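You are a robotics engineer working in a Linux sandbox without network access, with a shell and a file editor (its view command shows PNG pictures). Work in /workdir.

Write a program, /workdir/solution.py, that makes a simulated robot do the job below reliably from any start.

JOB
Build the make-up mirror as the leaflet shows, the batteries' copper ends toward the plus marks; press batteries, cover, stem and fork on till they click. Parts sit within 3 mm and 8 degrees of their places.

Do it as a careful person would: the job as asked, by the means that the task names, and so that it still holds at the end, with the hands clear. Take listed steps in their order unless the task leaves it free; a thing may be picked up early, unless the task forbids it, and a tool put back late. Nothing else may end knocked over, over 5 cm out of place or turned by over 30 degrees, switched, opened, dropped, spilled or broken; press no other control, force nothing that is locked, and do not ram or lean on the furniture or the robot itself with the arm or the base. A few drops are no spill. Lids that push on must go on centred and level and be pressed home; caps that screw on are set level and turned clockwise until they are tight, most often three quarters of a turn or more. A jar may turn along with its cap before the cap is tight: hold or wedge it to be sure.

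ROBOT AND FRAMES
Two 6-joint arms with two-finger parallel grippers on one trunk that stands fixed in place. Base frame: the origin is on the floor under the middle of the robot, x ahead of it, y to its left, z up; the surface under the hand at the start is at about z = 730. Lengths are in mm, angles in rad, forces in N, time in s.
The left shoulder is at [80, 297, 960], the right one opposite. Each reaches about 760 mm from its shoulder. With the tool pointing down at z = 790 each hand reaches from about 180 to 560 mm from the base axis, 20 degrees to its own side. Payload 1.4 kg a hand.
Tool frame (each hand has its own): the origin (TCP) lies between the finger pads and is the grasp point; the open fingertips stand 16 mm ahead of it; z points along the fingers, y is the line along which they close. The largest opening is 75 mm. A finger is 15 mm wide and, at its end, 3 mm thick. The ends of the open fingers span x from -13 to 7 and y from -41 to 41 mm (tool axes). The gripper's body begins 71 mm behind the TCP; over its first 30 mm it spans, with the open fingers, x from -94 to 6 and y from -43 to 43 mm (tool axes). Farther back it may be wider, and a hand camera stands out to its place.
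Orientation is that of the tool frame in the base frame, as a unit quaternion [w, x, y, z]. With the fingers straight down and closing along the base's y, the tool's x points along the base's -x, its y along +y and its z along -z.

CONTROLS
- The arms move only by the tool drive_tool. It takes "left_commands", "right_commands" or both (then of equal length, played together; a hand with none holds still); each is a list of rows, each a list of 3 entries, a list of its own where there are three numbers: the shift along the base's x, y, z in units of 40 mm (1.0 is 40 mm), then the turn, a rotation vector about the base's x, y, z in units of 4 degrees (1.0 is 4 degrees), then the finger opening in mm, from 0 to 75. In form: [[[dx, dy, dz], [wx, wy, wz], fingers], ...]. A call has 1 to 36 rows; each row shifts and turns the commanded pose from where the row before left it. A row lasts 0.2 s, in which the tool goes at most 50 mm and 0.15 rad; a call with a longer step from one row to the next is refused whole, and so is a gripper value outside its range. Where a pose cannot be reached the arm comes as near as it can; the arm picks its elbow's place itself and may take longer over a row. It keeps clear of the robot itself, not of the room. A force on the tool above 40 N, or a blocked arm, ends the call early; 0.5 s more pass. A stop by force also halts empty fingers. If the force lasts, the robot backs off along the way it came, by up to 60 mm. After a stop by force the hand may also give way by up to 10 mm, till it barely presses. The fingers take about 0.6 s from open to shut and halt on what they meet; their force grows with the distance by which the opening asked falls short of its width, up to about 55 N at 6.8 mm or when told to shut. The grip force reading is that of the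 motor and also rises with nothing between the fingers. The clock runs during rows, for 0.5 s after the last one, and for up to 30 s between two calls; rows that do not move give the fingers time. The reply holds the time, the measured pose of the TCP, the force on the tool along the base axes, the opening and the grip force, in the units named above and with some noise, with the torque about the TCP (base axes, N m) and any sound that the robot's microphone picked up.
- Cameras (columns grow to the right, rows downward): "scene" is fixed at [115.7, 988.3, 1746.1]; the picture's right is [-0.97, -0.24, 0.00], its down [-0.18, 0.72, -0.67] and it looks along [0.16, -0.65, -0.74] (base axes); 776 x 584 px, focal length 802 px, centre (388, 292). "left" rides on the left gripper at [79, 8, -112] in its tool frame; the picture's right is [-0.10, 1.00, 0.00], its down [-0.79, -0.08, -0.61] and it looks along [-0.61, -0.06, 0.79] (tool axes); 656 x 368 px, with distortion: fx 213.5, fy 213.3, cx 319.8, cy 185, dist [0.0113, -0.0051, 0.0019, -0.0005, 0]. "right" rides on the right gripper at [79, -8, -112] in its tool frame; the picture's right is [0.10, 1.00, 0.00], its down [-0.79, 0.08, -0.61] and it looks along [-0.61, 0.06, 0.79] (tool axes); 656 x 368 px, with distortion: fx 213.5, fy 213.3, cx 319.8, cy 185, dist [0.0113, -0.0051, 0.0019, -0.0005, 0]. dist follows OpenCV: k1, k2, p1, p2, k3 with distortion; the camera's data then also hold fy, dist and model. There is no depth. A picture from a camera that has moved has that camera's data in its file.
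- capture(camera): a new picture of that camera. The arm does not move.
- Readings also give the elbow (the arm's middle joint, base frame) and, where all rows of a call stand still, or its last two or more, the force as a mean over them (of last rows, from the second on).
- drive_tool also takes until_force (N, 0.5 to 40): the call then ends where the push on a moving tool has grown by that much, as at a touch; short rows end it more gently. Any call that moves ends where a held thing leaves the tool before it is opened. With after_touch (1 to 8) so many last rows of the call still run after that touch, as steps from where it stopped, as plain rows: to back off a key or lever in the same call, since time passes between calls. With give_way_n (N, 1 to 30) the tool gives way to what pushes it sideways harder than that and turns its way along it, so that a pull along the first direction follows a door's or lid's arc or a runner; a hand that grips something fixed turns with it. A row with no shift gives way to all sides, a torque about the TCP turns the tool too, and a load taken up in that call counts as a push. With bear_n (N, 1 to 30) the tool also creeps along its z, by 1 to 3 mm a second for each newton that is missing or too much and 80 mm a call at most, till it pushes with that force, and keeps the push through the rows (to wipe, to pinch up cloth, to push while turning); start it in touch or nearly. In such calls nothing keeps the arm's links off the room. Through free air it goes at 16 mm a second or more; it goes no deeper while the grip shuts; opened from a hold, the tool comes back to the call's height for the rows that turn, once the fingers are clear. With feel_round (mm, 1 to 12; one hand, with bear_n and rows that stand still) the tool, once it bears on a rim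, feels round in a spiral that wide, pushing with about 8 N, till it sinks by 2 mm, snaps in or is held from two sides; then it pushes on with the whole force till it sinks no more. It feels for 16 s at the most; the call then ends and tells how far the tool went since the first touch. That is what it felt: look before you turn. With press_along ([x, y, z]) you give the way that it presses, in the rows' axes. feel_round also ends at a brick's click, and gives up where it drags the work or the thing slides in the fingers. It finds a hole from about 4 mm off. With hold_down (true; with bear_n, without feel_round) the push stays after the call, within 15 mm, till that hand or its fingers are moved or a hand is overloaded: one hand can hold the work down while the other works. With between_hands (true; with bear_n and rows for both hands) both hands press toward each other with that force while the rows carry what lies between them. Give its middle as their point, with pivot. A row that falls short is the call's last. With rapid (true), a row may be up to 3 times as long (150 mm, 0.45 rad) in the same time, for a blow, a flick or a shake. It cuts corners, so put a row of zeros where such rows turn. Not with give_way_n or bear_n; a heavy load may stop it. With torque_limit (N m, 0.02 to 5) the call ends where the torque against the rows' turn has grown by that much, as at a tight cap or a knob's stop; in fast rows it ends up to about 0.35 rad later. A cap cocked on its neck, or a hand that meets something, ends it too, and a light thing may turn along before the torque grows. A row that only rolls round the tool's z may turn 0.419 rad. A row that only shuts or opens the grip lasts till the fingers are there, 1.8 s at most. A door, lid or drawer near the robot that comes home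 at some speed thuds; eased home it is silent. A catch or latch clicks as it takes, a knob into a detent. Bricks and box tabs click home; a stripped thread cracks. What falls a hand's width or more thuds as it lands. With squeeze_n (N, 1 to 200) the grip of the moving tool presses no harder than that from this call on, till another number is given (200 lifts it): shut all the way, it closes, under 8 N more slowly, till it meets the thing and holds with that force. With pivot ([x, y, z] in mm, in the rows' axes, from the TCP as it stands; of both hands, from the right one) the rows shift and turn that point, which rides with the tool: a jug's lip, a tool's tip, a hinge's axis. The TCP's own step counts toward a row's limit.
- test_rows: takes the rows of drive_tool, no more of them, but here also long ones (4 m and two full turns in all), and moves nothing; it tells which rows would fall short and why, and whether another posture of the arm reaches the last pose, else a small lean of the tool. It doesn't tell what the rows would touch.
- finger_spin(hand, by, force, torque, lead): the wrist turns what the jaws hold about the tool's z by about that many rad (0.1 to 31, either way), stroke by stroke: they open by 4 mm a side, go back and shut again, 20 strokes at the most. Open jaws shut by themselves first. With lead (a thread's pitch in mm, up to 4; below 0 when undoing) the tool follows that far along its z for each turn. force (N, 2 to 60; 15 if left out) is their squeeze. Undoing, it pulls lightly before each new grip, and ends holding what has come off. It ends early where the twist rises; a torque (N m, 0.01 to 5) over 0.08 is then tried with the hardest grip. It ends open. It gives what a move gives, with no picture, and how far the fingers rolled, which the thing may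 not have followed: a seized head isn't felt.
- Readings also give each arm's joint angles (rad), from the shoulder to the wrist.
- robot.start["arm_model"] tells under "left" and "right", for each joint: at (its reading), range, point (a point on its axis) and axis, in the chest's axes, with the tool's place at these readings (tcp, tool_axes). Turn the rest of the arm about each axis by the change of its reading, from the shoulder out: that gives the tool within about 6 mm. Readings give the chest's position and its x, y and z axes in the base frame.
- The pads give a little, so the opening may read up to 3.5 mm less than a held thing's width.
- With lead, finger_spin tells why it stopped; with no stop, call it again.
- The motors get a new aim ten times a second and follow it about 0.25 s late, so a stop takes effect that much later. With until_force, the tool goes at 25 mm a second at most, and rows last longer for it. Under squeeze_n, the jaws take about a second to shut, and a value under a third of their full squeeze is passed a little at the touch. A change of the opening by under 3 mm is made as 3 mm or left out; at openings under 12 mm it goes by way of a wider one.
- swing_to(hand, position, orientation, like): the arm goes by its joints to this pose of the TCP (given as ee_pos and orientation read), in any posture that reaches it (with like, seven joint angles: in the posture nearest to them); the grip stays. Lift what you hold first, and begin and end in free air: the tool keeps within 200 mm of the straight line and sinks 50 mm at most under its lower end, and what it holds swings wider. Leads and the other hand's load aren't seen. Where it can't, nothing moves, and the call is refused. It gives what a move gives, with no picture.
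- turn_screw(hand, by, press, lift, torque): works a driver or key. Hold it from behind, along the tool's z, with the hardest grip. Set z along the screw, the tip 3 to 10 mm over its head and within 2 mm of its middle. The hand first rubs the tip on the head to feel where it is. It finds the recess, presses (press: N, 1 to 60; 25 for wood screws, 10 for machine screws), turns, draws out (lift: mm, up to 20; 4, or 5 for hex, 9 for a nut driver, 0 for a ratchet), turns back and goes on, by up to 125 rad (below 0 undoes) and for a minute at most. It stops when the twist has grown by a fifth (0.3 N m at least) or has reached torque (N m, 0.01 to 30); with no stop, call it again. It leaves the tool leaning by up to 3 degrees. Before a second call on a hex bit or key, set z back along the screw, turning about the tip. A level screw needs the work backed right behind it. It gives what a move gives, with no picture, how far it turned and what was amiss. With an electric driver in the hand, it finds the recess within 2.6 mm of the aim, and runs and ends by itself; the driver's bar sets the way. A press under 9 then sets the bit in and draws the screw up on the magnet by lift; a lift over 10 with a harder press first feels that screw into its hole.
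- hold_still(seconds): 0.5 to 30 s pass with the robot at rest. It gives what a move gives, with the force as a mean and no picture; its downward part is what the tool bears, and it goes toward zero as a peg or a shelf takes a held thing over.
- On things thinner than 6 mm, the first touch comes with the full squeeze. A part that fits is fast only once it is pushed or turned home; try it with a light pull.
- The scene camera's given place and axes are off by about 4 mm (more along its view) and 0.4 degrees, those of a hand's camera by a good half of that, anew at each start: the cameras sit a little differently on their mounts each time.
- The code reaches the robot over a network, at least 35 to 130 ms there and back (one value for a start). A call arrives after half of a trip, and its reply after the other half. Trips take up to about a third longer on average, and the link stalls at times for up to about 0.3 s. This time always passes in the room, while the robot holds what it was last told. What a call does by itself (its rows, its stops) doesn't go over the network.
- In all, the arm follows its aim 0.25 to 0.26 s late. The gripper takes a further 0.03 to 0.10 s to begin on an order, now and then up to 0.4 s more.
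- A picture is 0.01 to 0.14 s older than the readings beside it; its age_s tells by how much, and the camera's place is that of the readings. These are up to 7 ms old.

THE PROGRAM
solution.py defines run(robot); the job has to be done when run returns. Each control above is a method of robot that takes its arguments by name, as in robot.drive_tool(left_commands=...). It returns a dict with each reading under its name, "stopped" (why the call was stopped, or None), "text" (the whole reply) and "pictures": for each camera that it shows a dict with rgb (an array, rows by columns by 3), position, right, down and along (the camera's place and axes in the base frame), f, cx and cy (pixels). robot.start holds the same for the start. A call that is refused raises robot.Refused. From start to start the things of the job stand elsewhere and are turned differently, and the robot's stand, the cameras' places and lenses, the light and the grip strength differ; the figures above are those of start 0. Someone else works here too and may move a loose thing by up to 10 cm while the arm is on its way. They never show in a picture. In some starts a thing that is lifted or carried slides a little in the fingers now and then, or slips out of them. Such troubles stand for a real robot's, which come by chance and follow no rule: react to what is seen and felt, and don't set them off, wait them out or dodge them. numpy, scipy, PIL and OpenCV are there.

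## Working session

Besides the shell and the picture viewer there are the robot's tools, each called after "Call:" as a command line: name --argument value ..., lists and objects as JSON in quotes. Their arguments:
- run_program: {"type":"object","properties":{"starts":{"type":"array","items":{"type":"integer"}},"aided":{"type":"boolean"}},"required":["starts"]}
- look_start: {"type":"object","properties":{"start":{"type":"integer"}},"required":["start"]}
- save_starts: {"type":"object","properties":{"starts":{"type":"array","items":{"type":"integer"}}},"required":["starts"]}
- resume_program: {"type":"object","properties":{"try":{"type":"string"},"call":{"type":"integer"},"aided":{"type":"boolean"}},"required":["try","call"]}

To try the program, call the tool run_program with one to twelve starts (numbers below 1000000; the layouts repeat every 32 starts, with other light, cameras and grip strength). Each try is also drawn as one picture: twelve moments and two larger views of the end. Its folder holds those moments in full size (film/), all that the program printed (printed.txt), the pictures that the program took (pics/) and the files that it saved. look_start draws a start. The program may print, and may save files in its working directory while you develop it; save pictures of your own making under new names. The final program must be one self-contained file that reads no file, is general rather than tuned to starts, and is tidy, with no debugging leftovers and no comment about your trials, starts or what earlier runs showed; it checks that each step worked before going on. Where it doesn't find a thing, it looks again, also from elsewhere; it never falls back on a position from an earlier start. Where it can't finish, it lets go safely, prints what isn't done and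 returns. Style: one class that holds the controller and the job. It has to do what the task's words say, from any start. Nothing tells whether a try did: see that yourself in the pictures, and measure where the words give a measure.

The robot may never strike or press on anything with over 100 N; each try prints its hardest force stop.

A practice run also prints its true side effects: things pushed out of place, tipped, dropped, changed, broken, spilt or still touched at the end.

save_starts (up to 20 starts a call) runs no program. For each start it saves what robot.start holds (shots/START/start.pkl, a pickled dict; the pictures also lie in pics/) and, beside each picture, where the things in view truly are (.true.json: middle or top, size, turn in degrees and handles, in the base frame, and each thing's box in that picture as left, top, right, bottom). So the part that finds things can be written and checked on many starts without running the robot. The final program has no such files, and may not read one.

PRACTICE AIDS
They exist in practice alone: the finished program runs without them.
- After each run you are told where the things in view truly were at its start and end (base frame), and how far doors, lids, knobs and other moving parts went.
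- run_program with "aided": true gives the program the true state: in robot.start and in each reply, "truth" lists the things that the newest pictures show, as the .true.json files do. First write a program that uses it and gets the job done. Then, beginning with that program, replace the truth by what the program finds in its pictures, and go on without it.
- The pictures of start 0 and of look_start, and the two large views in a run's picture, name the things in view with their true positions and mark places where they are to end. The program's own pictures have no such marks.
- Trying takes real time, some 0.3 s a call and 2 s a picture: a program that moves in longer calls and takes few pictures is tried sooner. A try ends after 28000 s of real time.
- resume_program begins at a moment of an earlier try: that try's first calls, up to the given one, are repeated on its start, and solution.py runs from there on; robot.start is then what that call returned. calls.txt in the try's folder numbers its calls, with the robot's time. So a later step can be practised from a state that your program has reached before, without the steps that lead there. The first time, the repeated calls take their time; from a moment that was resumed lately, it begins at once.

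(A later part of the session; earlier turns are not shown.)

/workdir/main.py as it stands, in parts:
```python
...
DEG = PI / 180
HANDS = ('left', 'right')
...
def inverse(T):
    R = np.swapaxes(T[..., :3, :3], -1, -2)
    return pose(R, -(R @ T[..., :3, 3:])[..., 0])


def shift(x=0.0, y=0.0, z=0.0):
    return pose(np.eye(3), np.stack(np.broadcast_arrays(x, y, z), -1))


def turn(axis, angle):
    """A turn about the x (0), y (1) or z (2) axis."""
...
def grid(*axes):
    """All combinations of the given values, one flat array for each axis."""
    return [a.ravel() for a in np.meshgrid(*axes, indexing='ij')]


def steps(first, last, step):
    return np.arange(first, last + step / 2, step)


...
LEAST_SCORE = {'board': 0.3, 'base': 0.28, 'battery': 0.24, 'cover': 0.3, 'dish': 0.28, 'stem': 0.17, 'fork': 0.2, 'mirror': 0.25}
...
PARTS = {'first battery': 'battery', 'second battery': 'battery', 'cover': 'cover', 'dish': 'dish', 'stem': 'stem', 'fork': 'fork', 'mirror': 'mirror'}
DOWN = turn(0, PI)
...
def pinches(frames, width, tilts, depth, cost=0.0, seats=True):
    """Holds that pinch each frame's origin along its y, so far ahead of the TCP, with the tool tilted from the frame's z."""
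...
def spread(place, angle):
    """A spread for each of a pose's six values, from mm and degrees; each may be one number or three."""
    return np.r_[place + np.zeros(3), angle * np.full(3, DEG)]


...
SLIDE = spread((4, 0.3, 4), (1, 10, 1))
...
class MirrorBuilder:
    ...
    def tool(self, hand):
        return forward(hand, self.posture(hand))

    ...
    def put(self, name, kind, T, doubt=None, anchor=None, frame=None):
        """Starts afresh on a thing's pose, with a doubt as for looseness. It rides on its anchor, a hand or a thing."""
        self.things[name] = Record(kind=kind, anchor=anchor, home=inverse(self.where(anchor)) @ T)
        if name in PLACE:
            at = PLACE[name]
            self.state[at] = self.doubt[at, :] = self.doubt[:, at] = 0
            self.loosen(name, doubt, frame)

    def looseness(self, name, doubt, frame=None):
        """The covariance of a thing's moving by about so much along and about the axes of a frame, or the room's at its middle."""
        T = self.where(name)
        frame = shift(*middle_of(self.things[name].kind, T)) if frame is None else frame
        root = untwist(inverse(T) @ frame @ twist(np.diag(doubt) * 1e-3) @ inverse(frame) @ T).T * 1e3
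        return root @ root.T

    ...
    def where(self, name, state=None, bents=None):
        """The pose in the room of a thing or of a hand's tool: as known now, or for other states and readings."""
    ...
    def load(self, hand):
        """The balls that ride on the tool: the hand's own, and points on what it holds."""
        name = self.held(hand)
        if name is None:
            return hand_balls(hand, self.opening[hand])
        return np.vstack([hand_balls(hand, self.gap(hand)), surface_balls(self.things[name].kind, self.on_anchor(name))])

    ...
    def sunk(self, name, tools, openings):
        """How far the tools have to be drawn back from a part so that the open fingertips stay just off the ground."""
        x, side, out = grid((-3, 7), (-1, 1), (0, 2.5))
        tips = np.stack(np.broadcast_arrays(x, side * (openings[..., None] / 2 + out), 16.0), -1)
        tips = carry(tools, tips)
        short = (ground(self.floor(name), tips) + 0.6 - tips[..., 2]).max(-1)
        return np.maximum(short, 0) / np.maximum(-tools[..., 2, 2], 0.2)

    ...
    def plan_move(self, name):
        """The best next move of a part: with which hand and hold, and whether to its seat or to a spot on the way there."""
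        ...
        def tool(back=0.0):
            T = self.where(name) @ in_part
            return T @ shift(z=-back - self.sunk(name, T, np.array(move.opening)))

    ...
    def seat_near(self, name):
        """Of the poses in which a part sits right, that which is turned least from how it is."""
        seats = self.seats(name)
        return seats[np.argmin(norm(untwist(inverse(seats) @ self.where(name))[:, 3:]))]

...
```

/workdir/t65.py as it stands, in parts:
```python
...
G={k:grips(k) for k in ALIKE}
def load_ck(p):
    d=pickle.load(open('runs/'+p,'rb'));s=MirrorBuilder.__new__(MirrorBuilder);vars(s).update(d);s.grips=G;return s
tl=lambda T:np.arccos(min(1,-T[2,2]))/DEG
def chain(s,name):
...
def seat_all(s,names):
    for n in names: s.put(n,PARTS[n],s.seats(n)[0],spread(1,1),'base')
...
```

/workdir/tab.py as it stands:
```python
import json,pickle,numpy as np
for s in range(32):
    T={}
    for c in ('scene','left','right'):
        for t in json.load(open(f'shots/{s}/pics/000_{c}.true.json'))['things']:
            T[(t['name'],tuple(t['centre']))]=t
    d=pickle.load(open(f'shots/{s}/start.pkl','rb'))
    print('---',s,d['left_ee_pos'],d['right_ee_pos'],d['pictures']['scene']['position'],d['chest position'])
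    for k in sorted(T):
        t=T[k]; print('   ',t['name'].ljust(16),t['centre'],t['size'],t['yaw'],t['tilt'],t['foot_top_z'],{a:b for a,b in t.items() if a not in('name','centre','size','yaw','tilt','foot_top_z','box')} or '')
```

```bash
cd /workdir && ./ed <<'EOF'
@@ f_plan
<<<<
        back = np.maximum(self.sunk(name, tools, openings), shy)
====
        if kind == 'mirror':
            tools = T @ turn(0, roll * DEG - np.arctan2(*T[2, 1:3])) @ holds['pose'][:, None]
        back = np.maximum(self.sunk(name, tools, openings), shy)
>>>>
@@ b_shapes
<<<<
# By how many degrees the fingers may come at a part aslant: about the tool's x, and about its z.
====
# By how many degrees the fingers may come at a part aslant: about the tool's x, and about its z.
# The mirror can only tilt on its pins, and these jam in their slots at 7 degrees.
>>>>
<<<<
'mirror': (steps(-12, 12, 6), steps(-12, 12, 6))}
====
'mirror': (steps(-5, 5, 2.5), (0,))}
>>>>
@@ g_hand
<<<<
                self.put(name, kind, self.seat_near(name), spread(0.4, 0.7), self.seat_of[name][0], self.seat_near(name))
====
                on, place = self.seat_of[name]
                self.put(name, kind, self.where(on) @ place, spread(0.4, 0.7), on, self.where(on) @ place)
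>>>>
@@ e_look
<<<<
        if name in self.things.keys() - self.done - {'board'}:
            moved = self.looseness(name, SLIDE, self.tool(anchor)) if anchor in HANDS else self.looseness(name, SHOVE)
            moved = self.looseness(name, SHOVE * (1, 1, 0, 0, 0, 1)) if name == 'base' else moved
====
        if name not in self.done and (name != 'board' or fit.score < 1.35 * LEAST_SCORE[kind]):
            moved = self.looseness(name, SLIDE, self.tool(anchor)) if anchor in HANDS else self.looseness(name, SHOVE.get(name, SHOVE['part']))
>>>>
<<<<
(7 if name == 'base' else 3)
====
(3 if name in PARTS else 7)
>>>>
@@ d_motion
<<<<
SHOVE = spread((7, 7, 2), (4, 4, 10))
====
SHOVE = {'board': spread((7, 7, 0), (0, 0, 1.5)), 'base': spread((7, 7, 0), (0, 0, 10)), 'part': spread((7, 7, 2), (4, 4, 10))}
>>>>
EOF
cat > t66.py <<'EOF'
from t65 import *
import main
for back in (45,28):
  main.BACK=back
  for run in('52','44','58'):
    o=[]
    for sw in (0,3,5,7,8):
        s=load_ck('031_start%s/ck_40.pkl'%run);seat_all(s,list(PARTS)[:6])
        s.things['board'].home=s.things['board'].home@shift(-353,-105)@turn(2,-sw*.8*DEG)@shift(353,105);o.append(chain(s,'mirror')[5:26])
    print(back,run,o)
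EOF
export OMP_NUM_THREADS=1 OPENBLAS_NUM_THREADS=1; python t66.py; python tab.py | cut -c1-200
```

```text
45 52 ['FAIL', 'FAIL', 'FAIL', 'FAIL', 'R11/72(9.6) slant 5R3']
45 44 ['FAIL', 'R5/72(9.9) slant 4R52', 'R5/72(8.3) slant 4R45', 'R30/30(2.1) slant 4', 'R20/20(2.7) slant 0']
45 58 ['FAIL', 'R70/70(4.8) slant 2', 'R59/60(4.0) slant 0', 'R59/60(3.6) slant 0', 'R59/60(3.6) slant 0']
28 52 ['FAIL', 'FAIL', 'FAIL', 'FAIL', 'R20/72(8.4) slant 4R4']
28 44 ['FAIL', 'R5/72(9.4) slant 4R42', 'R40/40(2.9) slant 4', 'R30/30(2.6) slant 0', 'R30/30(1.9) slant 0']
28 58 ['FAIL', 'R70/70(4.6) slant 2', 'R59/60(3.9) slant 0', 'R59/60(3.6) slant 0', 'R59/60(3.6) slant 0']
--- 0 [295.5, 263.3, 959.8] [269.0, 1.1, 961.5] [ 115.7  988.3 1746.1] [-0.0, -0.0, 959.8]
    battery          [230.0, 201.0, 737.0] [50.0, 14.0, 14.0] -80.0 9 [729.0, 745.0] 
    battery          [381.0, 280.0, 747.0] [50.0, 14.0, 14.0] 146.0 9 [739.0, 755.0] 
    battery cover    [557.0, 287.0, 749.0] [67.0, 55.0, 24.0] 114.0 11 [730.0, 768.0] 
    blue work board  [402.0, 111.0, 766.0] [660.0, 300.0, 72.0] -86.0 0 [730.0, 802.0] 
    earring dish     [373.0, -172.0, 752.0] [57.0, 57.0, 24.0] 54.0 0 [740.0, 764.0] 
    mirror base      [422.0, 112.0, 758.0] [210.0, 110.0, 37.0] -86.0 0 [740.0, 777.0] 
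    mirror fork      [483.0, 424.0, 749.0] [144.0, 26.0, 100.0] 74.0 96 [726.0, 773.0] 
    mirror stem      [275.0, -112.0, 750.0] [30.0, 30.0, 99.0] 122.0 99 [725.0, 774.0] 
    round mirror     [502.0, -108.0, 799.0] [142.0, 14.0, 112.0] -86.0 0 [743.0, 855.0] 
--- 1 [325.4, 220.1, 960.0] [287.4, -422.6, 957.1] [-106.   597.7 1902.8] [-0.0, 0.0, 960.1]
    battery          [436.0, 136.0, 747.0] [50.0, 14.0, 14.0] 44.0 9 [739.0, 755.0] 
    battery          [436.0, 231.0, 747.0] [50.0, 14.0, 14.0] 6.0 9 [739.0, 755.0] 
    battery cover    [274.0, 255.0, 752.0] [67.0, 55.0, 24.0] 9.0 0 [740.0, 764.0] 
    blue work board  [430.0, -24.0, 766.0] [660.0, 300.0, 72.0] -84.0 0 [730.0, 802.0] 
    earring dish     [423.0, -381.0, 746.0] [57.0, 57.0, 24.0] -29.0 10 [727.0, 765.0] 
    mirror base      [450.0, -22.0, 758.0] [210.0, 110.0, 37.0] -84.0 0 [740.0, 777.0] 
    mirror fork      [506.0, 305.0, 749.0] [144.0, 26.0, 100.0] 82.0 96 [726.0, 773.0] 
    mirror stem      [376.0, -216.0, 754.0] [30.0, 30.0, 99.0] 0.0 92 [735.0, 773.0] 
    round mirror     [540.0, -238.0, 799.0] [142.0, 14.0, 112.0] -84.0 0 [743.0, 855.0] 
--- 2 [352.0, 362.1, 960.5] [312.9, -359.3, 956.6] [  94.7  -23.3 1781.4] [-0.0, 0.1, 959.9]
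    battery          [209.0, 253.0, 747.0] [50.0, 14.0, 14.0] 17.0 9 [739.0, 755.0] 
    battery          [468.0, 133.0, 747.0] [50.0, 14.0, 14.0] 41.0 9 [739.0, 755.0] 
    battery cover    [260.0, 339.0, 752.0] [67.0, 55.0, 24.0] -176.0 0 [740.0, 764.0] 
    blue work board  [355.0, 70.0, 766.0] [660.0, 300.0, 72.0] -89.0 0 [730.0, 802.0] 
    earring dish     [262.0, -217.0, 752.0] [57.0, 57.0, 24.0] 79.0 0 [740.0, 764.0] 
    mirror base      [375.0, 70.0, 758.0] [210.0, 110.0, 37.0] -89.0 0 [740.0, 777.0] 
    mirror fork      [487.0, 315.0, 749.0] [144.0, 26.0, 100.0] -15.0 96 [726.0, 773.0] 
    mirror stem      [385.0, -149.0, 754.0] [30.0, 30.0, 99.0] 70.0 92 [735.0, 773.0] 
    round mirror     [445.0, -153.0, 799.0] [142.0, 14.0, 112.0] -89.0 0 [743.0, 855.0] 
--- 3 [314.3, 241.6, 960.0] [313.8, -107.0, 960.4] [   76.4 -1252.6  1986.5] [0.1, -0.1, 960.1]
    battery          [302.0, 363.0, 747.0] [50.0, 14.0, 14.0] -108.0 9 [739.0, 755.0] 
    battery          [502.0, 151.0, 747.0] [50.0, 14.0, 14.0] 95.0 9 [739.0, 755.0] 
    battery cover    [260.0, 94.0, 752.0] [67.0, 55.0, 24.0] -179.0 0 [740.0, 764.0] 
    blue work board  [392.0, 48.0, 766.0] [660.0, 300.0, 72.0] -84.0 0 [730.0, 802.0] 
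    earring dish     [280.0, -259.0, 752.0] [57.0, 57.0, 24.0] -34.0 0 [740.0, 764.0] 
    mirror base      [412.0, 51.0, 758.0] [210.0, 110.0, 37.0] -84.0 0 [740.0, 777.0] 
    mirror fork      [479.0, 261.0, 751.0] [144.0, 26.0, 100.0] 139.0 94 [732.0, 769.0] 
    mirror stem      [247.0, -143.0, 749.0] [30.0, 30.0, 99.0] -137.0 100 [722.0, 775.0] 
    round mirror     [502.0, -166.0, 799.0] [142.0, 14.0, 112.0] -84.0 0 [743.0, 855.0] 
--- 4 [256.9, 302.3, 1014.0] [311.8, -367.0, 957.3] [-102.7  978.9 2196.8] [0.0, -0.1, 960.2]
    battery          [323.0, 345.0, 747.0] [50.0, 14.0, 14.0] -179.0 9 [739.0, 755.0] 
    battery          [336.0, 183.0, 747.0] [50.0, 14.0, 14.0] -20.0 9 [739.0, 755.0] 
    battery cover    [466.0, 365.0, 752.0] [67.0, 55.0, 24.0] -179.0 0 [740.0, 764.0] 
    blue work board  [465.0, 106.0, 766.0] [660.0, 300.0, 72.0] -87.0 0 [730.0, 802.0] 
    earring dish     [427.0, -185.0, 752.0] [57.0, 57.0, 24.0] -70.0 0 [740.0, 764.0] 
    mirror base      [485.0, 107.0, 758.0] [210.0, 110.0, 37.0] -87.0 0 [740.0, 777.0] 
    mirror fork      [591.0, 392.0, 751.0] [144.0, 26.0, 100.0] -58.0 81 [723.0, 778.0] 
    mirror stem      [514.0, -111.0, 754.0] [30.0, 30.0, 99.0] -19.0 92 [735.0, 773.0] 
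    round mirror     [560.0, -115.0, 799.0] [142.0, 14.0, 112.0] -87.0 0 [743.0, 855.0] 
--- 5 [261.5, 466.2, 958.4] [310.9, -114.5, 960.5] [ 335.7 -648.4 1574.7] [0.0, -0.1, 960.0]
    battery          [511.0, 131.0, 747.0] [50.0, 14.0, 14.0] -168.0 9 [739.0, 755.0] 
    battery          [587.0, 32.0, 747.0] [50.0, 14.0, 14.0] -66.0 9 [739.0, 755.0] 
    battery cover    [347.0, 9.0, 752.0] [67.0, 55.0, 24.0] 113.0 0 [740.0, 764.0] 
    blue work board  [469.0, -30.0, 766.0] [660.0, 300.0, 72.0] -87.0 0 [730.0, 802.0] 
    earring dish     [390.0, -326.0, 752.0] [57.0, 57.0, 24.0] 154.0 0 [740.0, 764.0] 
    mirror base      [489.0, -29.0, 758.0] [210.0, 110.0, 37.0] -87.0 0 [740.0, 777.0] 
    mirror fork      [543.0, 244.0, 750.0] [144.0, 26.0, 100.0] 99.0 95 [729.0, 771.0] 
    mirror stem      [353.0, -177.0, 754.0] [30.0, 30.0, 99.0] 8.0 92 [735.0, 774.0] 
    round mirror     [564.0, -251.0, 799.0] [142.0, 14.0, 112.0] -87.0 0 [743.0, 855.0] 
--- 6 [271.9, 447.7, 958.3] [294.5, -154.8, 989.0] [ 459.2  626.1 1604.9] [-0.0, -0.1, 960.0]
    battery          [548.0, 116.0, 747.0] [50.0, 14.0, 14.0] -52.0 9 [739.0, 755.0] 
    battery          [665.0, -24.0, 744.0] [50.0, 14.0, 14.0] -180.0 21 [729.0, 760.0] 
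    battery cover    [372.0, 151.0, 751.0] [67.0, 55.0, 24.0] 32.0 13 [730.0, 773.0] 
    blue work board  [503.0, -74.0, 766.0] [660.0, 300.0, 72.0] -96.0 0 [730.0, 802.0] 
    earring dish     [408.0, -415.0, 747.0] [57.0, 57.0, 24.0] 115.0 14 [726.0, 768.0] 
    mirror base      [523.0, -76.0, 758.0] [210.0, 110.0, 37.0] -96.0 0 [740.0, 777.0] 
    mirror fork      [538.0, 182.0, 751.0] [144.0, 26.0, 100.0] 55.0 93 [736.0, 767.0] 
    mirror stem      [372.0, -105.0, 754.0] [30.0, 30.0, 99.0] 35.0 92 [735.0, 773.0] 
    round mirror     [565.0, -306.0, 799.0] [142.0, 14.0, 112.0] -96.0 0 [743.0, 855.0] 
--- 7 [342.2, 195.6, 960.2] [271.4, -452.6, 958.4] [-118.2  985.6 2099.4] [0.1, -0.1, 960.1]
    battery          [529.0, 173.0, 747.0] [50.0, 14.0, 14.0] 61.0 9 [739.0, 755.0] 
    battery          [561.0, 27.0, 747.0] [50.0, 14.0, 14.0] 67.0 9 [739.0, 755.0] 
    battery cover    [265.0, 192.0, 749.0] [67.0, 55.0, 24.0] -4.0 11 [730.0, 768.0] 
    blue work board  [457.0, -42.0, 766.0] [660.0, 300.0, 72.0] -84.0 0 [730.0, 802.0] 
    earring dish     [471.0, -295.0, 752.0] [57.0, 57.0, 24.0] 22.0 0 [740.0, 764.0] 
    mirror base      [477.0, -40.0, 758.0] [210.0, 110.0, 37.0] -84.0 0 [740.0, 777.0] 
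    mirror fork      [323.0, 68.0, 749.0] [144.0, 26.0, 100.0] -5.0 96 [726.0, 773.0] 
    mirror stem      [431.0, -235.0, 754.0] [30.0, 30.0, 99.0] -5.0 92 [735.0, 773.0] 
    round mirror     [567.0, -257.0, 799.0] [142.0, 14.0, 112.0] -84.0 0 [743.0, 855.0] 
--- 8 [316.7, 237.9, 1008.2] [296.7, -400.4, 958.8] [ -82.5 -998.2 2177.6] [-0.1, -0.1, 959.9]
    battery          [262.0, 144.0, 737.0] [50.0, 14.0, 14.0] -88.0 9 [729.0, 745.0] 
    battery          [555.0, 184.0, 747.0] [50.0, 14.0, 14.0] -17.0 9 [739.0, 755.0] 
    battery cover    [321.0, 200.0, 752.0] [67.0, 55.0, 24.0] -84.0 0 [740.0, 764.0] 
    blue work board  [426.0, 99.0, 766.0] [660.0, 300.0, 72.0] -84.0 0 [730.0, 802.0] 
    earring dish     [295.0, -201.0, 749.0] [57.0, 57.0, 24.0] -69.0 19 [726.0, 772.0] 
    mirror base      [446.0, 101.0, 758.0] [210.0, 110.0, 37.0] -84.0 0 [740.0, 777.0] 
    mirror fork      [388.0, 284.0, 751.0] [144.0, 26.0, 100.0] -65.0 93 [736.0, 767.0] 
    mirror stem      [689.0, -31.0, 744.0] [30.0, 30.0, 99.0] 34.0 92 [722.0, 766.0] 
    round mirror     [533.0, -116.0, 799.0] [142.0, 14.0, 112.0] -84.0 0 [743.0, 855.0] 
--- 9 [301.6, 146.0, 985.2] [349.9, -179.1, 960.6] [ 212.7 -101.2 1831.6] [-0.1, 0.0, 960.0]
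    battery          [195.0, 125.0, 737.0] [50.0, 14.0, 14.0] 127.0 63 [727.0, 746.0] 
    battery          [377.0, 155.0, 747.0] [50.0, 14.0, 14.0] 179.0 9 [739.0, 755.0] 
    battery cover    [270.0, -14.0, 752.0] [67.0, 55.0, 24.0] -73.0 0 [740.0, 764.0] 
    blue work board  [401.0, -73.0, 766.0] [660.0, 300.0, 72.0] -89.0 0 [730.0, 802.0] 
    earring dish     [346.0, -416.0, 748.0] [57.0, 57.0, 24.0] -28.0 17 [725.0, 771.0] 
    mirror base      [421.0, -73.0, 758.0] [210.0, 110.0, 37.0] -89.0 0 [740.0, 777.0] 
    mirror fork      [287.0, 244.0, 746.0] [144.0, 26.0, 100.0] -24.0 90 [726.0, 766.0] 
    mirror stem      [517.0, -126.0, 754.0] [30.0, 30.0, 99.0] 137.0 92 [735.0, 773.0] 
    round mirror     [491.0, -297.0, 799.0] [142.0, 14.0, 112.0] -89.0 0 [743.0, 855.0] 
--- 10 [261.8, 463.1, 1019.5] [264.0, -463.0, 958.5] [-535.  1439.8 2293.2] [0.1, -0.0, 959.9]
    battery          [393.0, 231.0, 747.0] [50.0, 14.0, 14.0] 166.0 9 [739.0, 755.0] 
    battery          [628.0, 133.0, 737.0] [50.0, 14.0, 14.0] 93.0 9 [729.0, 745.0] 
    battery cover    [295.0, 51.0, 750.0] [67.0, 55.0, 24.0] 166.0 13 [730.0, 770.0] 
    earring dish     [365.0, -375.0, 747.0] [57.0, 57.0, 24.0] 81.0 14 [728.0, 766.0] 
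    mirror fork      [508.0, 121.0, 751.0] [144.0, 26.0, 100.0] -35.0 93 [736.0, 767.0] 
    mirror stem      [400.0, -272.0, 754.0] [30.0, 30.0, 99.0] -38.0 92 [735.0, 773.0] 
    round mirror     [509.0, -264.0, 799.0] [142.0, 14.0, 112.0] -95.0 0 [743.0, 855.0] 
--- 11 [349.1, 184.5, 960.6] [265.1, -65.4, 988.6] [ 140.1 -791.7 1387.8] [-0.1, -0.1, 959.9]
    battery          [478.0, 205.0, 747.0] [50.0, 14.0, 14.0] -91.0 9 [739.0, 755.0] 
    battery          [559.0, 57.0, 737.0] [50.0, 14.0, 14.0] 50.0 171 [729.0, 745.0] 
    battery cover    [218.0, 78.0, 752.0] [67.0, 55.0, 24.0] 80.0 0 [740.0, 764.0] 
    blue work board  [370.0, -32.0, 766.0] [660.0, 300.0, 72.0] -87.0 0 [730.0, 802.0] 
    earring dish     [232.0, -310.0, 751.0] [57.0, 57.0, 24.0] -121.0 26 [723.0, 779.0] 
    make-up mirror leaflet [693.0, 18.0, 863.0] [420.0, 193.0, 265.0] -76.0 0 [730.0, 995.0] 
    mirror base      [390.0, -31.0, 758.0] [210.0, 110.0, 37.0] -87.0 0 [740.0, 777.0] 
    mirror fork      [303.0, 283.0, 751.0] [144.0, 26.0, 100.0] 14.0 81 [728.0, 774.0] 
    mirror stem      [226.0, -228.0, 749.0] [30.0, 30.0, 99.0] 150.0 100 [722.0, 775.0] 
    round mirror     [467.0, -252.0, 799.0] [142.0, 14.0, 112.0] -87.0 0 [743.0, 855.0] 
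--- 12 [257.0, 472.2, 960.3] [269.7, -454.3, 1013.9] [ 402.2  759.1 1547. ] [-0.1, 0.0, 960.1]
    battery          [357.0, -3.0, 742.0] [50.0, 14.0, 14.0] -148.0 14 [730.0, 755.0] 
    battery          [383.0, 107.0, 747.0] [50.0, 14.0, 14.0] -164.0 9 [739.0, 755.0] 
    battery cover    [451.0, 273.0, 752.0] [67.0, 55.0, 24.0] -108.0 0 [740.0, 764.0] 
    earring dish     [401.0, -348.0, 752.0] [57.0, 57.0, 24.0] -70.0 0 [740.0, 764.0] 
    mirror fork      [575.0, 210.0, 751.0] [144.0, 26.0, 100.0] -67.0 93 [736.0, 767.0] 
    mirror stem      [556.0, -233.0, 754.0] [30.0, 30.0, 99.0] 102.0 92 [735.0, 773.0] 
    round mirror     [621.0, -259.0, 799.0] [142.0, 14.0, 112.0] -87.0 0 [743.0, 855.0] 
--- 13 [281.7, 182.5, 1011.8] [292.0, -415.6, 957.6] [-368.4  786.8 2211.8] [0.1, 0.1, 960.1]
    battery          [552.0, 188.0, 747.0] [50.0, 14.0, 14.0] -106.0 9 [739.0, 755.0] 
    battery          [608.0, 319.0, 737.0] [50.0, 14.0, 14.0] -55.0 9 [729.0, 745.0] 
    battery cover    [575.0, 111.0, 752.0] [67.0, 55.0, 24.0] 173.0 0 [740.0, 764.0] 
    blue work board  [437.0, 77.0, 766.0] [660.0, 300.0, 72.0] -88.0 0 [730.0, 802.0] 
    earring dish     [352.0, -280.0, 746.0] [57.0, 57.0, 24.0] 63.0 10 [727.0, 765.0] 
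    mirror base      [457.0, 78.0, 758.0] [210.0, 110.0, 37.0] -88.0 0 [740.0, 777.0] 
    mirror fork      [381.0, 398.0, 750.0] [144.0, 26.0, 100.0] -29.0 82 [724.0, 776.0] 
    mirror stem      [469.0, -101.0, 754.0] [30.0, 30.0, 99.0] -93.0 92 [735.0, 774.0] 
    round mirror     [531.0, -144.0, 799.0] [142.0, 14.0, 112.0] -88.0 0 [743.0, 855.0] 
--- 14 [307.4, 249.6, 960.0] [295.0, -404.2, 956.0] [  60.6 1048.  1537.9] [0.1, 0.0, 960.0]
    battery          [249.0, 159.0, 737.0] [50.0, 14.0, 14.0] 75.0 9 [729.0, 745.0] 
    battery          [429.0, 247.0, 747.0] [50.0, 14.0, 14.0] 127.0 9 [739.0, 755.0] 
    battery cover    [298.0, 319.0, 752.0] [67.0, 55.0, 24.0] 64.0 0 [740.0, 764.0] 
    blue work board  [397.0, 4.0, 766.0] [660.0, 300.0, 72.0] -95.0 0 [730.0, 802.0] 
    earring dish     [372.0, -245.0, 752.0] [57.0, 57.0, 24.0] 75.0 0 [740.0, 764.0] 
    mirror base      [417.0, 2.0, 758.0] [210.0, 110.0, 37.0] -95.0 0 [740.0, 777.0] 
    mirror fork      [597.0, 242.0, 747.0] [144.0, 26.0, 100.0] 96.0 100 [726.0, 769.0] 
    mirror stem      [552.0, -42.0, 749.0] [30.0, 30.0, 99.0] 84.0 100 [722.0, 775.0] 
    round mirror     [461.0, -228.0, 799.0] [142.0, 14.0, 112.0] -95.0 0 [743.0, 855.0] 
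--- 15 [312.3, 242.6, 983.7] [291.6, -422.8, 989.9] [ -614.6 -2141.1  2327.9] [-0.1, 0.1, 960.0]
    battery          [321.0, 135.0, 747.0] [50.0, 14.0, 14.0] -65.0 9 [739.0, 755.0] 
    battery          [449.0, 253.0, 747.0] [50.0, 14.0, 14.0] 157.0 9 [739.0, 755.0] 
    battery cover    [588.0, 98.0, 752.0] [67.0, 55.0, 24.0] 22.0 0 [740.0, 764.0] 
    blue work board  [451.0, 67.0, 766.0] [660.0, 300.0, 72.0] -92.0 0 [730.0, 802.0] 
    earring dish     [316.0, -205.0, 752.0] [57.0, 57.0, 24.0] -123.0 0 [740.0, 764.0] 
    mirror base      [471.0, 66.0, 758.0] [210.0, 110.0, 37.0] -92.0 0 [740.0, 777.0] 
    mirror fork      [587.0, 260.0, 750.0] [144.0, 26.0, 100.0] 134.0 96 [727.0, 772.0] 
    mirror stem      [478.0, -113.0, 754.0] [30.0, 30.0, 99.0] -7.0 92 [735.0, 773.0] 
    round mirror     [530.0, -161.0, 799.0] [142.0, 14.0, 112.0] -92.0 0 [743.0, 855.0] 
--- 16 [311.5, 119.1, 985.2] [241.5, -484.8, 1008.8] [-174.7  887.3 2046.8] [-0.1, -0.1, 959.9]
    battery          [363.0, 128.0, 747.0] [50.0, 14.0, 14.0] -97.0 9 [739.0, 755.0] 
    battery          [366.0, -9.0, 747.0] [50.0, 14.0, 14.0] -66.0 9 [739.0, 755.0] 
    battery cover    [636.0, -91.0, 751.0] [67.0, 55.0, 24.0] -174.0 15 [730.0, 772.0] 
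    blue work board  [482.0, -115.0, 766.0] [660.0, 300.0, 72.0] -92.0 0 [730.0, 802.0] 
    earring dish     [440.0, -376.0, 752.0] [57.0, 57.0, 24.0] 67.0 0 [740.0, 764.0] 
    mirror base      [502.0, -116.0, 758.0] [210.0, 110.0, 37.0] -92.0 0 [740.0, 777.0] 
    mirror fork      [563.0, 168.0, 751.0] [144.0, 26.0, 100.0] 159.0 93 [734.0, 768.0] 
    mirror stem      [357.0, -334.0, 754.0] [30.0, 30.0, 99.0] 167.0 92 [735.0, 773.0] 
    round mirror     [557.0, -344.0, 799.0] [142.0, 14.0, 112.0] -92.0 0 [743.0, 855.0] 
--- 17 [279.9, 440.3, 958.2] [244.3, -483.7, 1022.0] [ 163.1  497.5 1685.1] [0.2, -0.2, 959.9]
    battery          [380.0, 90.0, 747.0] [50.0, 14.0, 14.0] -98.0 9 [739.0, 755.0] 
    battery          [525.0, 199.0, 747.0] [50.0, 14.0, 14.0] -89.0 9 [739.0, 755.0] 
    battery cover    [599.0, -8.0, 742.0] [67.0, 55.0, 24.0] -58.0 0 [730.0, 754.0] 
    earring dish     [360.0, -337.0, 752.0] [57.0, 57.0, 24.0] -33.0 0 [740.0, 764.0] 
    mirror fork      [513.0, 80.0, 749.0] [144.0, 26.0, 100.0] -61.0 90 [736.0, 762.0] 
    mirror stem      [548.0, -129.0, 749.0] [30.0, 30.0, 99.0] 17.0 100 [722.0, 775.0] 
    round mirror     [489.0, -293.0, 799.0] [142.0, 14.0, 112.0] -88.0 0 [743.0, 855.0] 
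--- 18 [339.3, 205.9, 984.1] [319.5, -86.9, 960.5] [ 345.9   72.3 1767.7] [-0.1, -0.2, 960.0]
    battery          [385.0, 65.0, 747.0] [50.0, 14.0, 14.0] -163.0 9 [739.0, 755.0] 
    battery          [614.0, 209.0, 747.0] [50.0, 14.0, 14.0] -127.0 9 [739.0, 755.0] 
    battery cover    [473.0, 130.0, 752.0] [67.0, 55.0, 24.0] -160.0 0 [740.0, 764.0] 
    blue work board  [493.0, -36.0, 766.0] [660.0, 300.0, 72.0] -86.0 0 [730.0, 802.0] 
    earring dish     [463.0, -310.0, 752.0] [57.0, 57.0, 24.0] -105.0 0 [740.0, 764.0] 
    mirror base      [513.0, -34.0, 758.0] [210.0, 110.0, 37.0] -86.0 0 [740.0, 777.0] 
    mirror fork      [507.0, 258.0, 751.0] [144.0, 26.0, 100.0] 23.0 93 [736.0, 767.0] 
    mirror stem      [356.0, -202.0, 750.0] [30.0, 30.0, 99.0] -140.0 84 [730.0, 770.0] 
    round mirror     [594.0, -254.0, 799.0] [142.0, 14.0, 112.0] -86.0 0 [743.0, 855.0] 
--- 19 [349.2, 186.1, 960.6] [277.8, -439.7, 958.0] [ -931.7 -2051.3  2246. ] [0.0, 0.1, 960.1]
    battery          [286.0, 185.0, 737.0] [50.0, 14.0, 14.0] -44.0 153 [727.0, 746.0] 
    battery          [443.0, 307.0, 747.0] [50.0, 14.0, 14.0] -63.0 9 [739.0, 755.0] 
    battery cover    [646.0, 83.0, 748.0] [67.0, 55.0, 24.0] 93.0 12 [730.0, 767.0] 
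    blue work board  [470.0, -2.0, 766.0] [660.0, 300.0, 72.0] -96.0 0 [730.0, 802.0] 
    earring dish     [586.0, -283.0, 752.0] [57.0, 57.0, 24.0] 13.0 0 [740.0, 764.0] 
    mirror base      [490.0, -4.0, 758.0] [210.0, 110.0, 37.0] -96.0 0 [740.0, 777.0] 
    mirror fork      [560.0, 258.0, 751.0] [144.0, 26.0, 100.0] -59.0 93 [736.0, 767.0] 
    mirror stem      [488.0, -153.0, 754.0] [30.0, 30.0, 99.0] -67.0 92 [735.0, 774.0] 
    round mirror     [533.0, -234.0, 799.0] [142.0, 14.0, 112.0] -96.0 0 [743.0, 855.0] 
--- 20 [344.3, 193.3, 960.3] [277.3, -442.3, 987.9] [ -84.7  667.3 1799.3] [0.0, -0.1, 959.9]
    battery          [371.0, 247.0, 742.0] [50.0, 14.0, 14.0] 32.0 167 [730.0, 755.0] 
    battery          [704.0, 161.0, 744.0] [50.0, 14.0, 14.0] -166.0 20 [729.0, 759.0] 
    battery cover    [389.0, 69.0, 750.0] [67.0, 55.0, 24.0] 164.0 11 [730.0, 769.0] 
    blue work board  [556.0, -9.0, 766.0] [660.0, 300.0, 72.0] -86.0 0 [730.0, 802.0] 
    earring dish     [418.0, -321.0, 749.0] [57.0, 57.0, 24.0] 60.0 20 [724.0, 774.0] 
    mirror base      [576.0, -8.0, 758.0] [210.0, 110.0, 37.0] -86.0 0 [740.0, 777.0] 
    mirror fork      [534.0, 236.0, 751.0] [144.0, 26.0, 100.0] -51.0 93 [736.0, 767.0] 
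    mirror stem      [687.0, -48.0, 754.0] [30.0, 30.0, 99.0] 32.0 92 [735.0, 773.0] 
    round mirror     [656.0, -228.0, 799.0] [142.0, 14.0, 112.0] -86.0 0 [743.0, 855.0] 
--- 21 [322.9, 83.8, 962.0] [293.6, -263.0, 960.0] [   61.3 -1192.9  1517. ] [0.1, 0.0, 960.2]
    battery          [547.0, 15.0, 747.0] [50.0, 14.0, 14.0] -94.0 9 [739.0, 755.0] 
    battery          [631.0, 41.0, 747.0] [50.0, 14.0, 14.0] -10.0 9 [739.0, 755.0] 
    battery cover    [349.0, -42.0, 752.0] [67.0, 55.0, 24.0] -170.0 0 [740.0, 764.0] 
    blue work board  [478.0, -133.0, 766.0] [660.0, 300.0, 72.0] -95.0 0 [730.0, 802.0] 
    earring dish     [403.0, -436.0, 752.0] [57.0, 57.0, 24.0] -98.0 0 [740.0, 764.0] 
    mirror base      [498.0, -135.0, 758.0] [210.0, 110.0, 37.0] -95.0 0 [740.0, 777.0] 
    mirror fork      [326.0, 101.0, 745.0] [144.0, 26.0, 100.0] 44.0 88 [724.0, 765.0] 
    mirror stem      [440.0, -265.0, 754.0] [30.0, 30.0, 99.0] -73.0 92 [735.0, 773.0] 
    round mirror     [544.0, -365.0, 799.0] [142.0, 14.0, 112.0] -95.0 0 [743.0, 855.0] 
--- 22 [315.0, 237.7, 984.2] [266.2, -40.0, 961.3] [ 137.3  713.4 1514.5] [0.1, 0.1, 960.1]
    battery          [309.0, 206.0, 747.0] [50.0, 14.0, 14.0] 34.0 9 [739.0, 755.0] 
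    battery          [330.0, 357.0, 747.0] [50.0, 14.0, 14.0] 150.0 9 [739.0, 755.0] 
    battery cover    [241.0, 81.0, 751.0] [67.0, 55.0, 24.0] 43.0 13 [730.0, 772.0] 
    blue work board  [394.0, 68.0, 766.0] [660.0, 300.0, 72.0] -91.0 0 [730.0, 802.0] 
    earring dish     [263.0, -206.0, 752.0] [57.0, 57.0, 24.0] 175.0 0 [740.0, 764.0] 
    mirror base      [414.0, 68.0, 758.0] [210.0, 110.0, 37.0] -91.0 0 [740.0, 777.0] 
    mirror fork      [518.0, 256.0, 751.0] [144.0, 26.0, 100.0] -125.0 93 [736.0, 767.0] 
    mirror stem      [276.0, 3.0, 754.0] [30.0, 30.0, 99.0] 58.0 92 [735.0, 773.0] 
    round mirror     [477.0, -158.0, 799.0] [142.0, 14.0, 112.0] -91.0 0 [743.0, 855.0] 
--- 23 [259.7, 465.6, 1009.1] [297.5, -149.6, 984.0] [-106.1 -533.9 1927.7] [-0.0, -0.1, 960.0]
    battery          [370.0, 105.0, 747.0] [50.0, 14.0, 14.0] -67.0 9 [739.0, 755.0] 
    battery          [532.0, 234.0, 744.0] [50.0, 14.0, 14.0] -162.0 109 [728.0, 760.0] 
    battery cover    [264.0, 20.0, 752.0] [67.0, 55.0, 24.0] 6.0 0 [740.0, 764.0] 
    blue work board  [379.0, -47.0, 766.0] [660.0, 300.0, 72.0] -89.0 0 [730.0, 802.0] 
    earring dish     [387.0, -309.0, 752.0] [57.0, 57.0, 24.0] -135.0 0 [740.0, 764.0] 
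    mirror base      [399.0, -47.0, 758.0] [210.0, 110.0, 37.0] -89.0 0 [740.0, 777.0] 
    mirror fork      [408.0, 261.0, 749.0] [144.0, 26.0, 100.0] 74.0 96 [726.0, 773.0] 
    mirror stem      [382.0, -233.0, 754.0] [30.0, 30.0, 99.0] 99.0 92 [735.0, 773.0] 
    round mirror     [469.0, -270.0, 799.0] [142.0, 14.0, 112.0] -89.0 0 [743.0, 855.0] 
--- 24 [270.3, 456.2, 959.1] [305.5, -128.8, 960.3] [ 380.8  640.5 1638.1] [-0.0, -0.0, 960.0]
    battery          [462.0, 44.0, 747.0] [50.0, 14.0, 14.0] 39.0 9 [739.0, 755.0] 
    battery          [526.0, 102.0, 747.0] [50.0, 14.0, 14.0] -132.0 9 [739.0, 755.0] 
    battery cover    [441.0, 216.0, 752.0] [67.0, 55.0, 24.0] 32.0 0 [740.0, 764.0] 
    blue work board  [501.0, -97.0, 766.0] [660.0, 300.0, 72.0] -92.0 0 [730.0, 802.0] 
    earring dish     [422.0, -402.0, 752.0] [57.0, 57.0, 24.0] 10.0 0 [740.0, 764.0] 
    mirror base      [521.0, -98.0, 758.0] [210.0, 110.0, 37.0] -92.0 0 [740.0, 777.0] 
    mirror fork      [674.0, 132.0, 744.0] [144.0, 26.0, 100.0] -65.0 90 [726.0, 763.0] 
    mirror stem      [331.0, -160.0, 749.0] [30.0, 30.0, 99.0] -168.0 100 [722.0, 775.0] 
    round mirror     [579.0, -325.0, 799.0] [142.0, 14.0, 112.0] -92.0 0 [743.0, 855.0] 
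--- 25 [222.4, 502.9, 995.9] [290.1, -414.0, 956.1] [ 185.8  551.9 1682.5] [-0.1, -0.2, 959.8]
    battery          [343.0, 323.0, 747.0] [50.0, 14.0, 14.0] -39.0 9 [739.0, 755.0] 
    battery          [644.0, 281.0, 737.0] [50.0, 14.0, 14.0] -140.0 9 [729.0, 745.0] 
    battery cover    [302.0, 121.0, 750.0] [67.0, 55.0, 24.0] -160.0 11 [730.0, 769.0] 
    earring dish     [319.0, -212.0, 748.0] [57.0, 57.0, 24.0] 141.0 17 [725.0, 771.0] 
    mirror fork      [612.0, 191.0, 749.0] [144.0, 26.0, 100.0] -178.0 96 [726.0, 772.0] 
    mirror stem      [645.0, -119.0, 749.0] [30.0, 30.0, 99.0] -1.0 100 [725.0, 773.0] 
    round mirror     [564.0, -169.0, 799.0] [142.0, 14.0, 112.0] -87.0 0 [743.0, 855.0] 
--- 26 [280.3, 278.1, 960.0] [300.9, -394.0, 956.9] [ 411.3 -557.9 1616.9] [0.2, 0.2, 959.9]
    battery          [373.0, 380.0, 747.0] [50.0, 14.0, 14.0] -30.0 9 [739.0, 755.0] 
    battery          [675.0, 315.0, 744.0] [50.0, 14.0, 14.0] 164.0 17 [730.0, 758.0] 
    battery cover    [399.0, 118.0, 752.0] [67.0, 55.0, 24.0] -88.0 0 [740.0, 764.0] 
    blue work board  [524.0, 107.0, 766.0] [660.0, 300.0, 72.0] -88.0 0 [730.0, 802.0] 
    earring dish     [676.0, -139.0, 752.0] [57.0, 57.0, 24.0] -86.0 0 [740.0, 764.0] 
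    mirror base      [544.0, 107.0, 758.0] [210.0, 110.0, 37.0] -88.0 0 [740.0, 777.0] 
    mirror fork      [584.0, 359.0, 751.0] [144.0, 26.0, 100.0] 96.0 93 [736.0, 767.0] 
    mirror stem      [390.0, -104.0, 750.0] [30.0, 30.0, 99.0] 117.0 98 [725.0, 775.0] 
    round mirror     [617.0, -115.0, 799.0] [142.0, 14.0, 112.0] -88.0 0 [743.0, 855.0] 
--- 27 [314.6, 240.8, 960.2] [320.1, -87.2, 960.9] [ 222.3 1207.6 1184.2] [-0.2, -0.1, 960.1]
    battery          [235.0, 94.0, 747.0] [50.0, 14.0, 14.0] 136.0 9 [739.0, 755.0] 
    battery          [249.0, 41.0, 747.0] [50.0, 14.0, 14.0] 19.0 9 [739.0, 755.0] 
    battery cover    [214.0, 193.0, 749.0] [67.0, 55.0, 24.0] -96.0 15 [730.0, 769.0] 
    blue work board  [366.0, 1.0, 766.0] [660.0, 300.0, 72.0] -92.0 0 [730.0, 802.0] 
    earring dish     [194.0, -254.0, 749.0] [57.0, 57.0, 24.0] 62.0 18 [725.0, 772.0] 
    make-up mirror leaflet [704.0, -80.0, 863.0] [420.0, 193.0, 265.0] -108.0 0 [730.0, 995.0] 
    mirror base      [386.0, 0.0, 758.0] [210.0, 110.0, 37.0] -92.0 0 [740.0, 777.0] 
    mirror fork      [544.0, 267.0, 747.0] [144.0, 26.0, 100.0] 87.0 100 [726.0, 769.0] 
    mirror stem      [393.0, -211.0, 754.0] [30.0, 30.0, 99.0] 171.0 92 [735.0, 774.0] 
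    round mirror     [441.0, -227.0, 799.0] [142.0, 14.0, 112.0] -92.0 0 [743.0, 855.0] 
--- 28 [319.9, 233.4, 989.2] [282.4, -430.7, 984.1] [ 253.9 -339.7 1767.9] [-0.1, 0.2, 959.9]
    battery          [359.0, 252.0, 747.0] [50.0, 14.0, 14.0] -117.0 9 [739.0, 755.0] 
    battery          [578.0, 119.0, 747.0] [50.0, 14.0, 14.0] 84.0 9 [739.0, 755.0] 
    battery cover    [273.0, 72.0, 748.0] [67.0, 55.0, 24.0] 180.0 11 [730.0, 767.0] 
    blue work board  [440.0, 45.0, 766.0] [660.0, 300.0, 72.0] -90.0 0 [730.0, 802.0] 
    earring dish     [332.0, -274.0, 752.0] [57.0, 57.0, 24.0] -122.0 0 [740.0, 764.0] 
    mirror base      [460.0, 45.0, 758.0] [210.0, 110.0, 37.0] -90.0 0 [740.0, 777.0] 
    mirror fork      [503.0, 363.0, 749.0] [144.0, 26.0, 100.0] -124.0 96 [726.0, 773.0] 
    mirror stem      [404.0, -149.0, 754.0] [30.0, 30.0, 99.0] -138.0 92 [735.0, 773.0] 
    round mirror     [527.0, -179.0, 799.0] [142.0, 14.0, 112.0] -90.0 0 [743.0, 855.0] 
--- 29 [333.9, 209.7, 960.4] [304.1, -130.8, 960.4] [  -31.1 -1047.1  1516.3] [-0.0, 0.1, 960.2]
    battery          [347.0, 125.0, 747.0] [50.0, 14.0, 14.0] -80.0 9 [739.0, 755.0] 
    battery          [577.0, -23.0, 737.0] [50.0, 14.0, 14.0] -133.0 153 [727.0, 746.0] 
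    battery cover    [292.0, 286.0, 752.0] [67.0, 55.0, 24.0] -65.0 0 [740.0, 764.0] 
    blue work board  [377.0, -16.0, 766.0] [660.0, 300.0, 72.0] -83.0 0 [730.0, 802.0] 
    earring dish     [338.0, -347.0, 752.0] [57.0, 57.0, 24.0] -102.0 0 [740.0, 764.0] 
    mirror base      [397.0, -14.0, 758.0] [210.0, 110.0, 37.0] -83.0 0 [740.0, 777.0] 
    mirror fork      [459.0, 177.0, 751.0] [144.0, 26.0, 100.0] 124.0 94 [734.0, 768.0] 
    mirror stem      [376.0, -188.0, 754.0] [30.0, 30.0, 99.0] 125.0 92 [735.0, 773.0] 
    round mirror     [488.0, -230.0, 799.0] [142.0, 14.0, 112.0] -83.0 0 [743.0, 855.0] 
--- 30 [306.8, 124.1, 983.3] [271.8, -448.4, 958.2] [-170.  -366.3 1618.8] [-0.2, 0.0, 959.9]
    battery          [251.0, 71.0, 747.0] [50.0, 14.0, 14.0] 135.0 9 [739.0, 755.0] 
    battery          [525.0, 348.0, 747.0] [50.0, 14.0, 14.0] -78.0 9 [739.0, 755.0] 
    battery cover    [563.0, 65.0, 748.0] [67.0, 55.0, 24.0] 27.0 9 [730.0, 766.0] 
    blue work board  [389.0, 49.0, 766.0] [660.0, 300.0, 72.0] -91.0 0 [730.0, 802.0] 
    earring dish     [302.0, -249.0, 752.0] [57.0, 57.0, 24.0] -97.0 0 [740.0, 764.0] 
    mirror base      [409.0, 48.0, 758.0] [210.0, 110.0, 37.0] -91.0 0 [740.0, 777.0] 
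    mirror fork      [264.0, 180.0, 750.0] [144.0, 26.0, 100.0] -42.0 96 [727.0, 772.0] 
    mirror stem      [360.0, -182.0, 754.0] [30.0, 30.0, 99.0] 4.0 92 [735.0, 773.0] 
    round mirror     [469.0, -178.0, 799.0] [142.0, 14.0, 112.0] -91.0 0 [743.0, 855.0] 
--- 31 [316.6, 415.0, 960.2] [313.2, -356.8, 955.7] [ 408.5 -576.5 1570.4] [0.0, 0.1, 959.9]
    battery          [204.0, 367.0, 737.0] [50.0, 14.0, 14.0] 137.0 27 [727.0, 746.0] 
    battery          [237.0, 292.0, 737.0] [50.0, 14.0, 14.0] -97.0 45 [727.0, 747.0] 
    battery cover    [267.0, 154.0, 751.0] [67.0, 55.0, 24.0] -145.0 13 [730.0, 772.0] 
    blue work board  [424.0, 122.0, 766.0] [660.0, 300.0, 72.0] -83.0 0 [730.0, 802.0] 
    earring dish     [345.0, -177.0, 752.0] [57.0, 57.0, 24.0] -114.0 0 [740.0, 764.0] 
    mirror base      [444.0, 124.0, 758.0] [210.0, 110.0, 37.0] -83.0 0 [740.0, 777.0] 
    mirror fork      [486.0, 383.0, 751.0] [144.0, 26.0, 100.0] 92.0 93 [736.0, 767.0] 
    mirror stem      [400.0, -50.0, 754.0] [30.0, 30.0, 99.0] 172.0 92 [738.0, 771.0] 
    round mirror     [534.0, -92.0, 799.0] [142.0, 14.0, 112.0] -83.0 0 [743.0, 855.0] 
```

```bash
cd /workdir && ./ed <<'EOF'
@@ b_shapes
<<<<
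        around = steps(-70, 70, 10)
        holds = [pinches(turn(1, around * DEG) @ shift(z=49) @ DOWN, 14, steps(-70, 70, 10), 4, (around / 60) ** 2)]
====
        around, aside, out = grid(steps(-90, 90, 6), steps(-40, 40, 20), (10, 28))
        holds = [pinches(turn(1, around * DEG) @ shift(aside, 0, out) @ DOWN, 14, (0,), 4, (aside / 50) ** 2)]
>>>>
EOF
cat > t66.py <<'EOF'
from t65 import *
import main
def one(s):
    m=s.plan_move('mirror')
    if np.isinf(m.cost) or not m.seated: return '-'
    return '%s%d(%.1f)%s'%(m.hand[0],tl(m.tool),m.cost,np.rint((inverse(m.hold['pose']))[[0,2],3]).astype(int))
print(len(G['mirror']))
for back in (45,28):
  main.BACK=back
  for run in('52','44','58'):
    o=[]
    for sw in (0,3,5,7,8):
        s=load_ck('031_start%s/ck_40.pkl'%run);seat_all(s,list(PARTS)[:6])
        s.things['board'].home=s.things['board'].home@shift(-353,-105)@turn(2,-sw*.8*DEG)@shift(353,105);o.append(one(s))
    print(back,run,*o)
main.BACK=45
for n in range(32):
    s=pickle.load(open(f'cache/s{n}.pkl','rb'));s.grips=G;seat_all(s,list(PARTS)[:6]);print(n,one(s),end='; ')
EOF
export OMP_NUM_THREADS=1 OPENBLAS_NUM_THREADS=1; python t66.py
```

```text
620
45 52 - - - - -
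45 44 - - r24(1.8)[ 0 14] r18(1.7)[20 14] r24(1.6)[20 32]
45 58 - r60(4.1)[ 0 14] r59(3.6)[ 0 32] r48(3.1)[-20  32] r48(3.0)[-20  32]
28 52 - - - - -
28 44 - - r24(1.5)[ 0 14] r24(1.5)[20 32] r24(1.4)[20 32]
28 58 - r59(4.1)[ 0 14] r59(3.6)[ 0 32] r48(3.1)[-20  32] r48(3.0)[-20  32]
0 r36(1.8)[-20  14]; 1 r18(1.1)[ 0 14]; 2 r24(0.7)[ 0 14]; 3 r30(1.4)[-20  14]; 4 r48(3.2)[-20  14]; 5 r24(1.8)[ 0 14]; 6 r24(1.4)[ 0 14]; 7 r24(2.0)[ 0 14]; 8 r42(2.4)[-20  14]; 9 r18(0.8)[ 0 14]; 10 r24(1.1)[-20  14]; 11 r18(0.6)[ 0 14]; 12 -; 13 r36(2.2)[-20  14]; 14 r24(0.7)[ 0 14]; 15 r36(1.8)[-20  14]; 16 r23(1.8)[-20  14]; 17 r18(0.7)[ 0 14]; 18 -; 19 r29(1.5)[-20  14]; 20 -; 21 r24(0.9)[ 0 14]; 22 r24(0.9)[-20  14]; 23 r18(0.6)[ 0 14]; 24 -; 25 r42(2.5)[-20  14]; 26 -; 27 r18(0.6)[ 0 14]; 28 r36(1.8)[ 0 14]; 29 r24(0.8)[ 0 14]; 30 r24(0.8)[ 0 14]; 31 l41(2.3)[-20  32]; 
```

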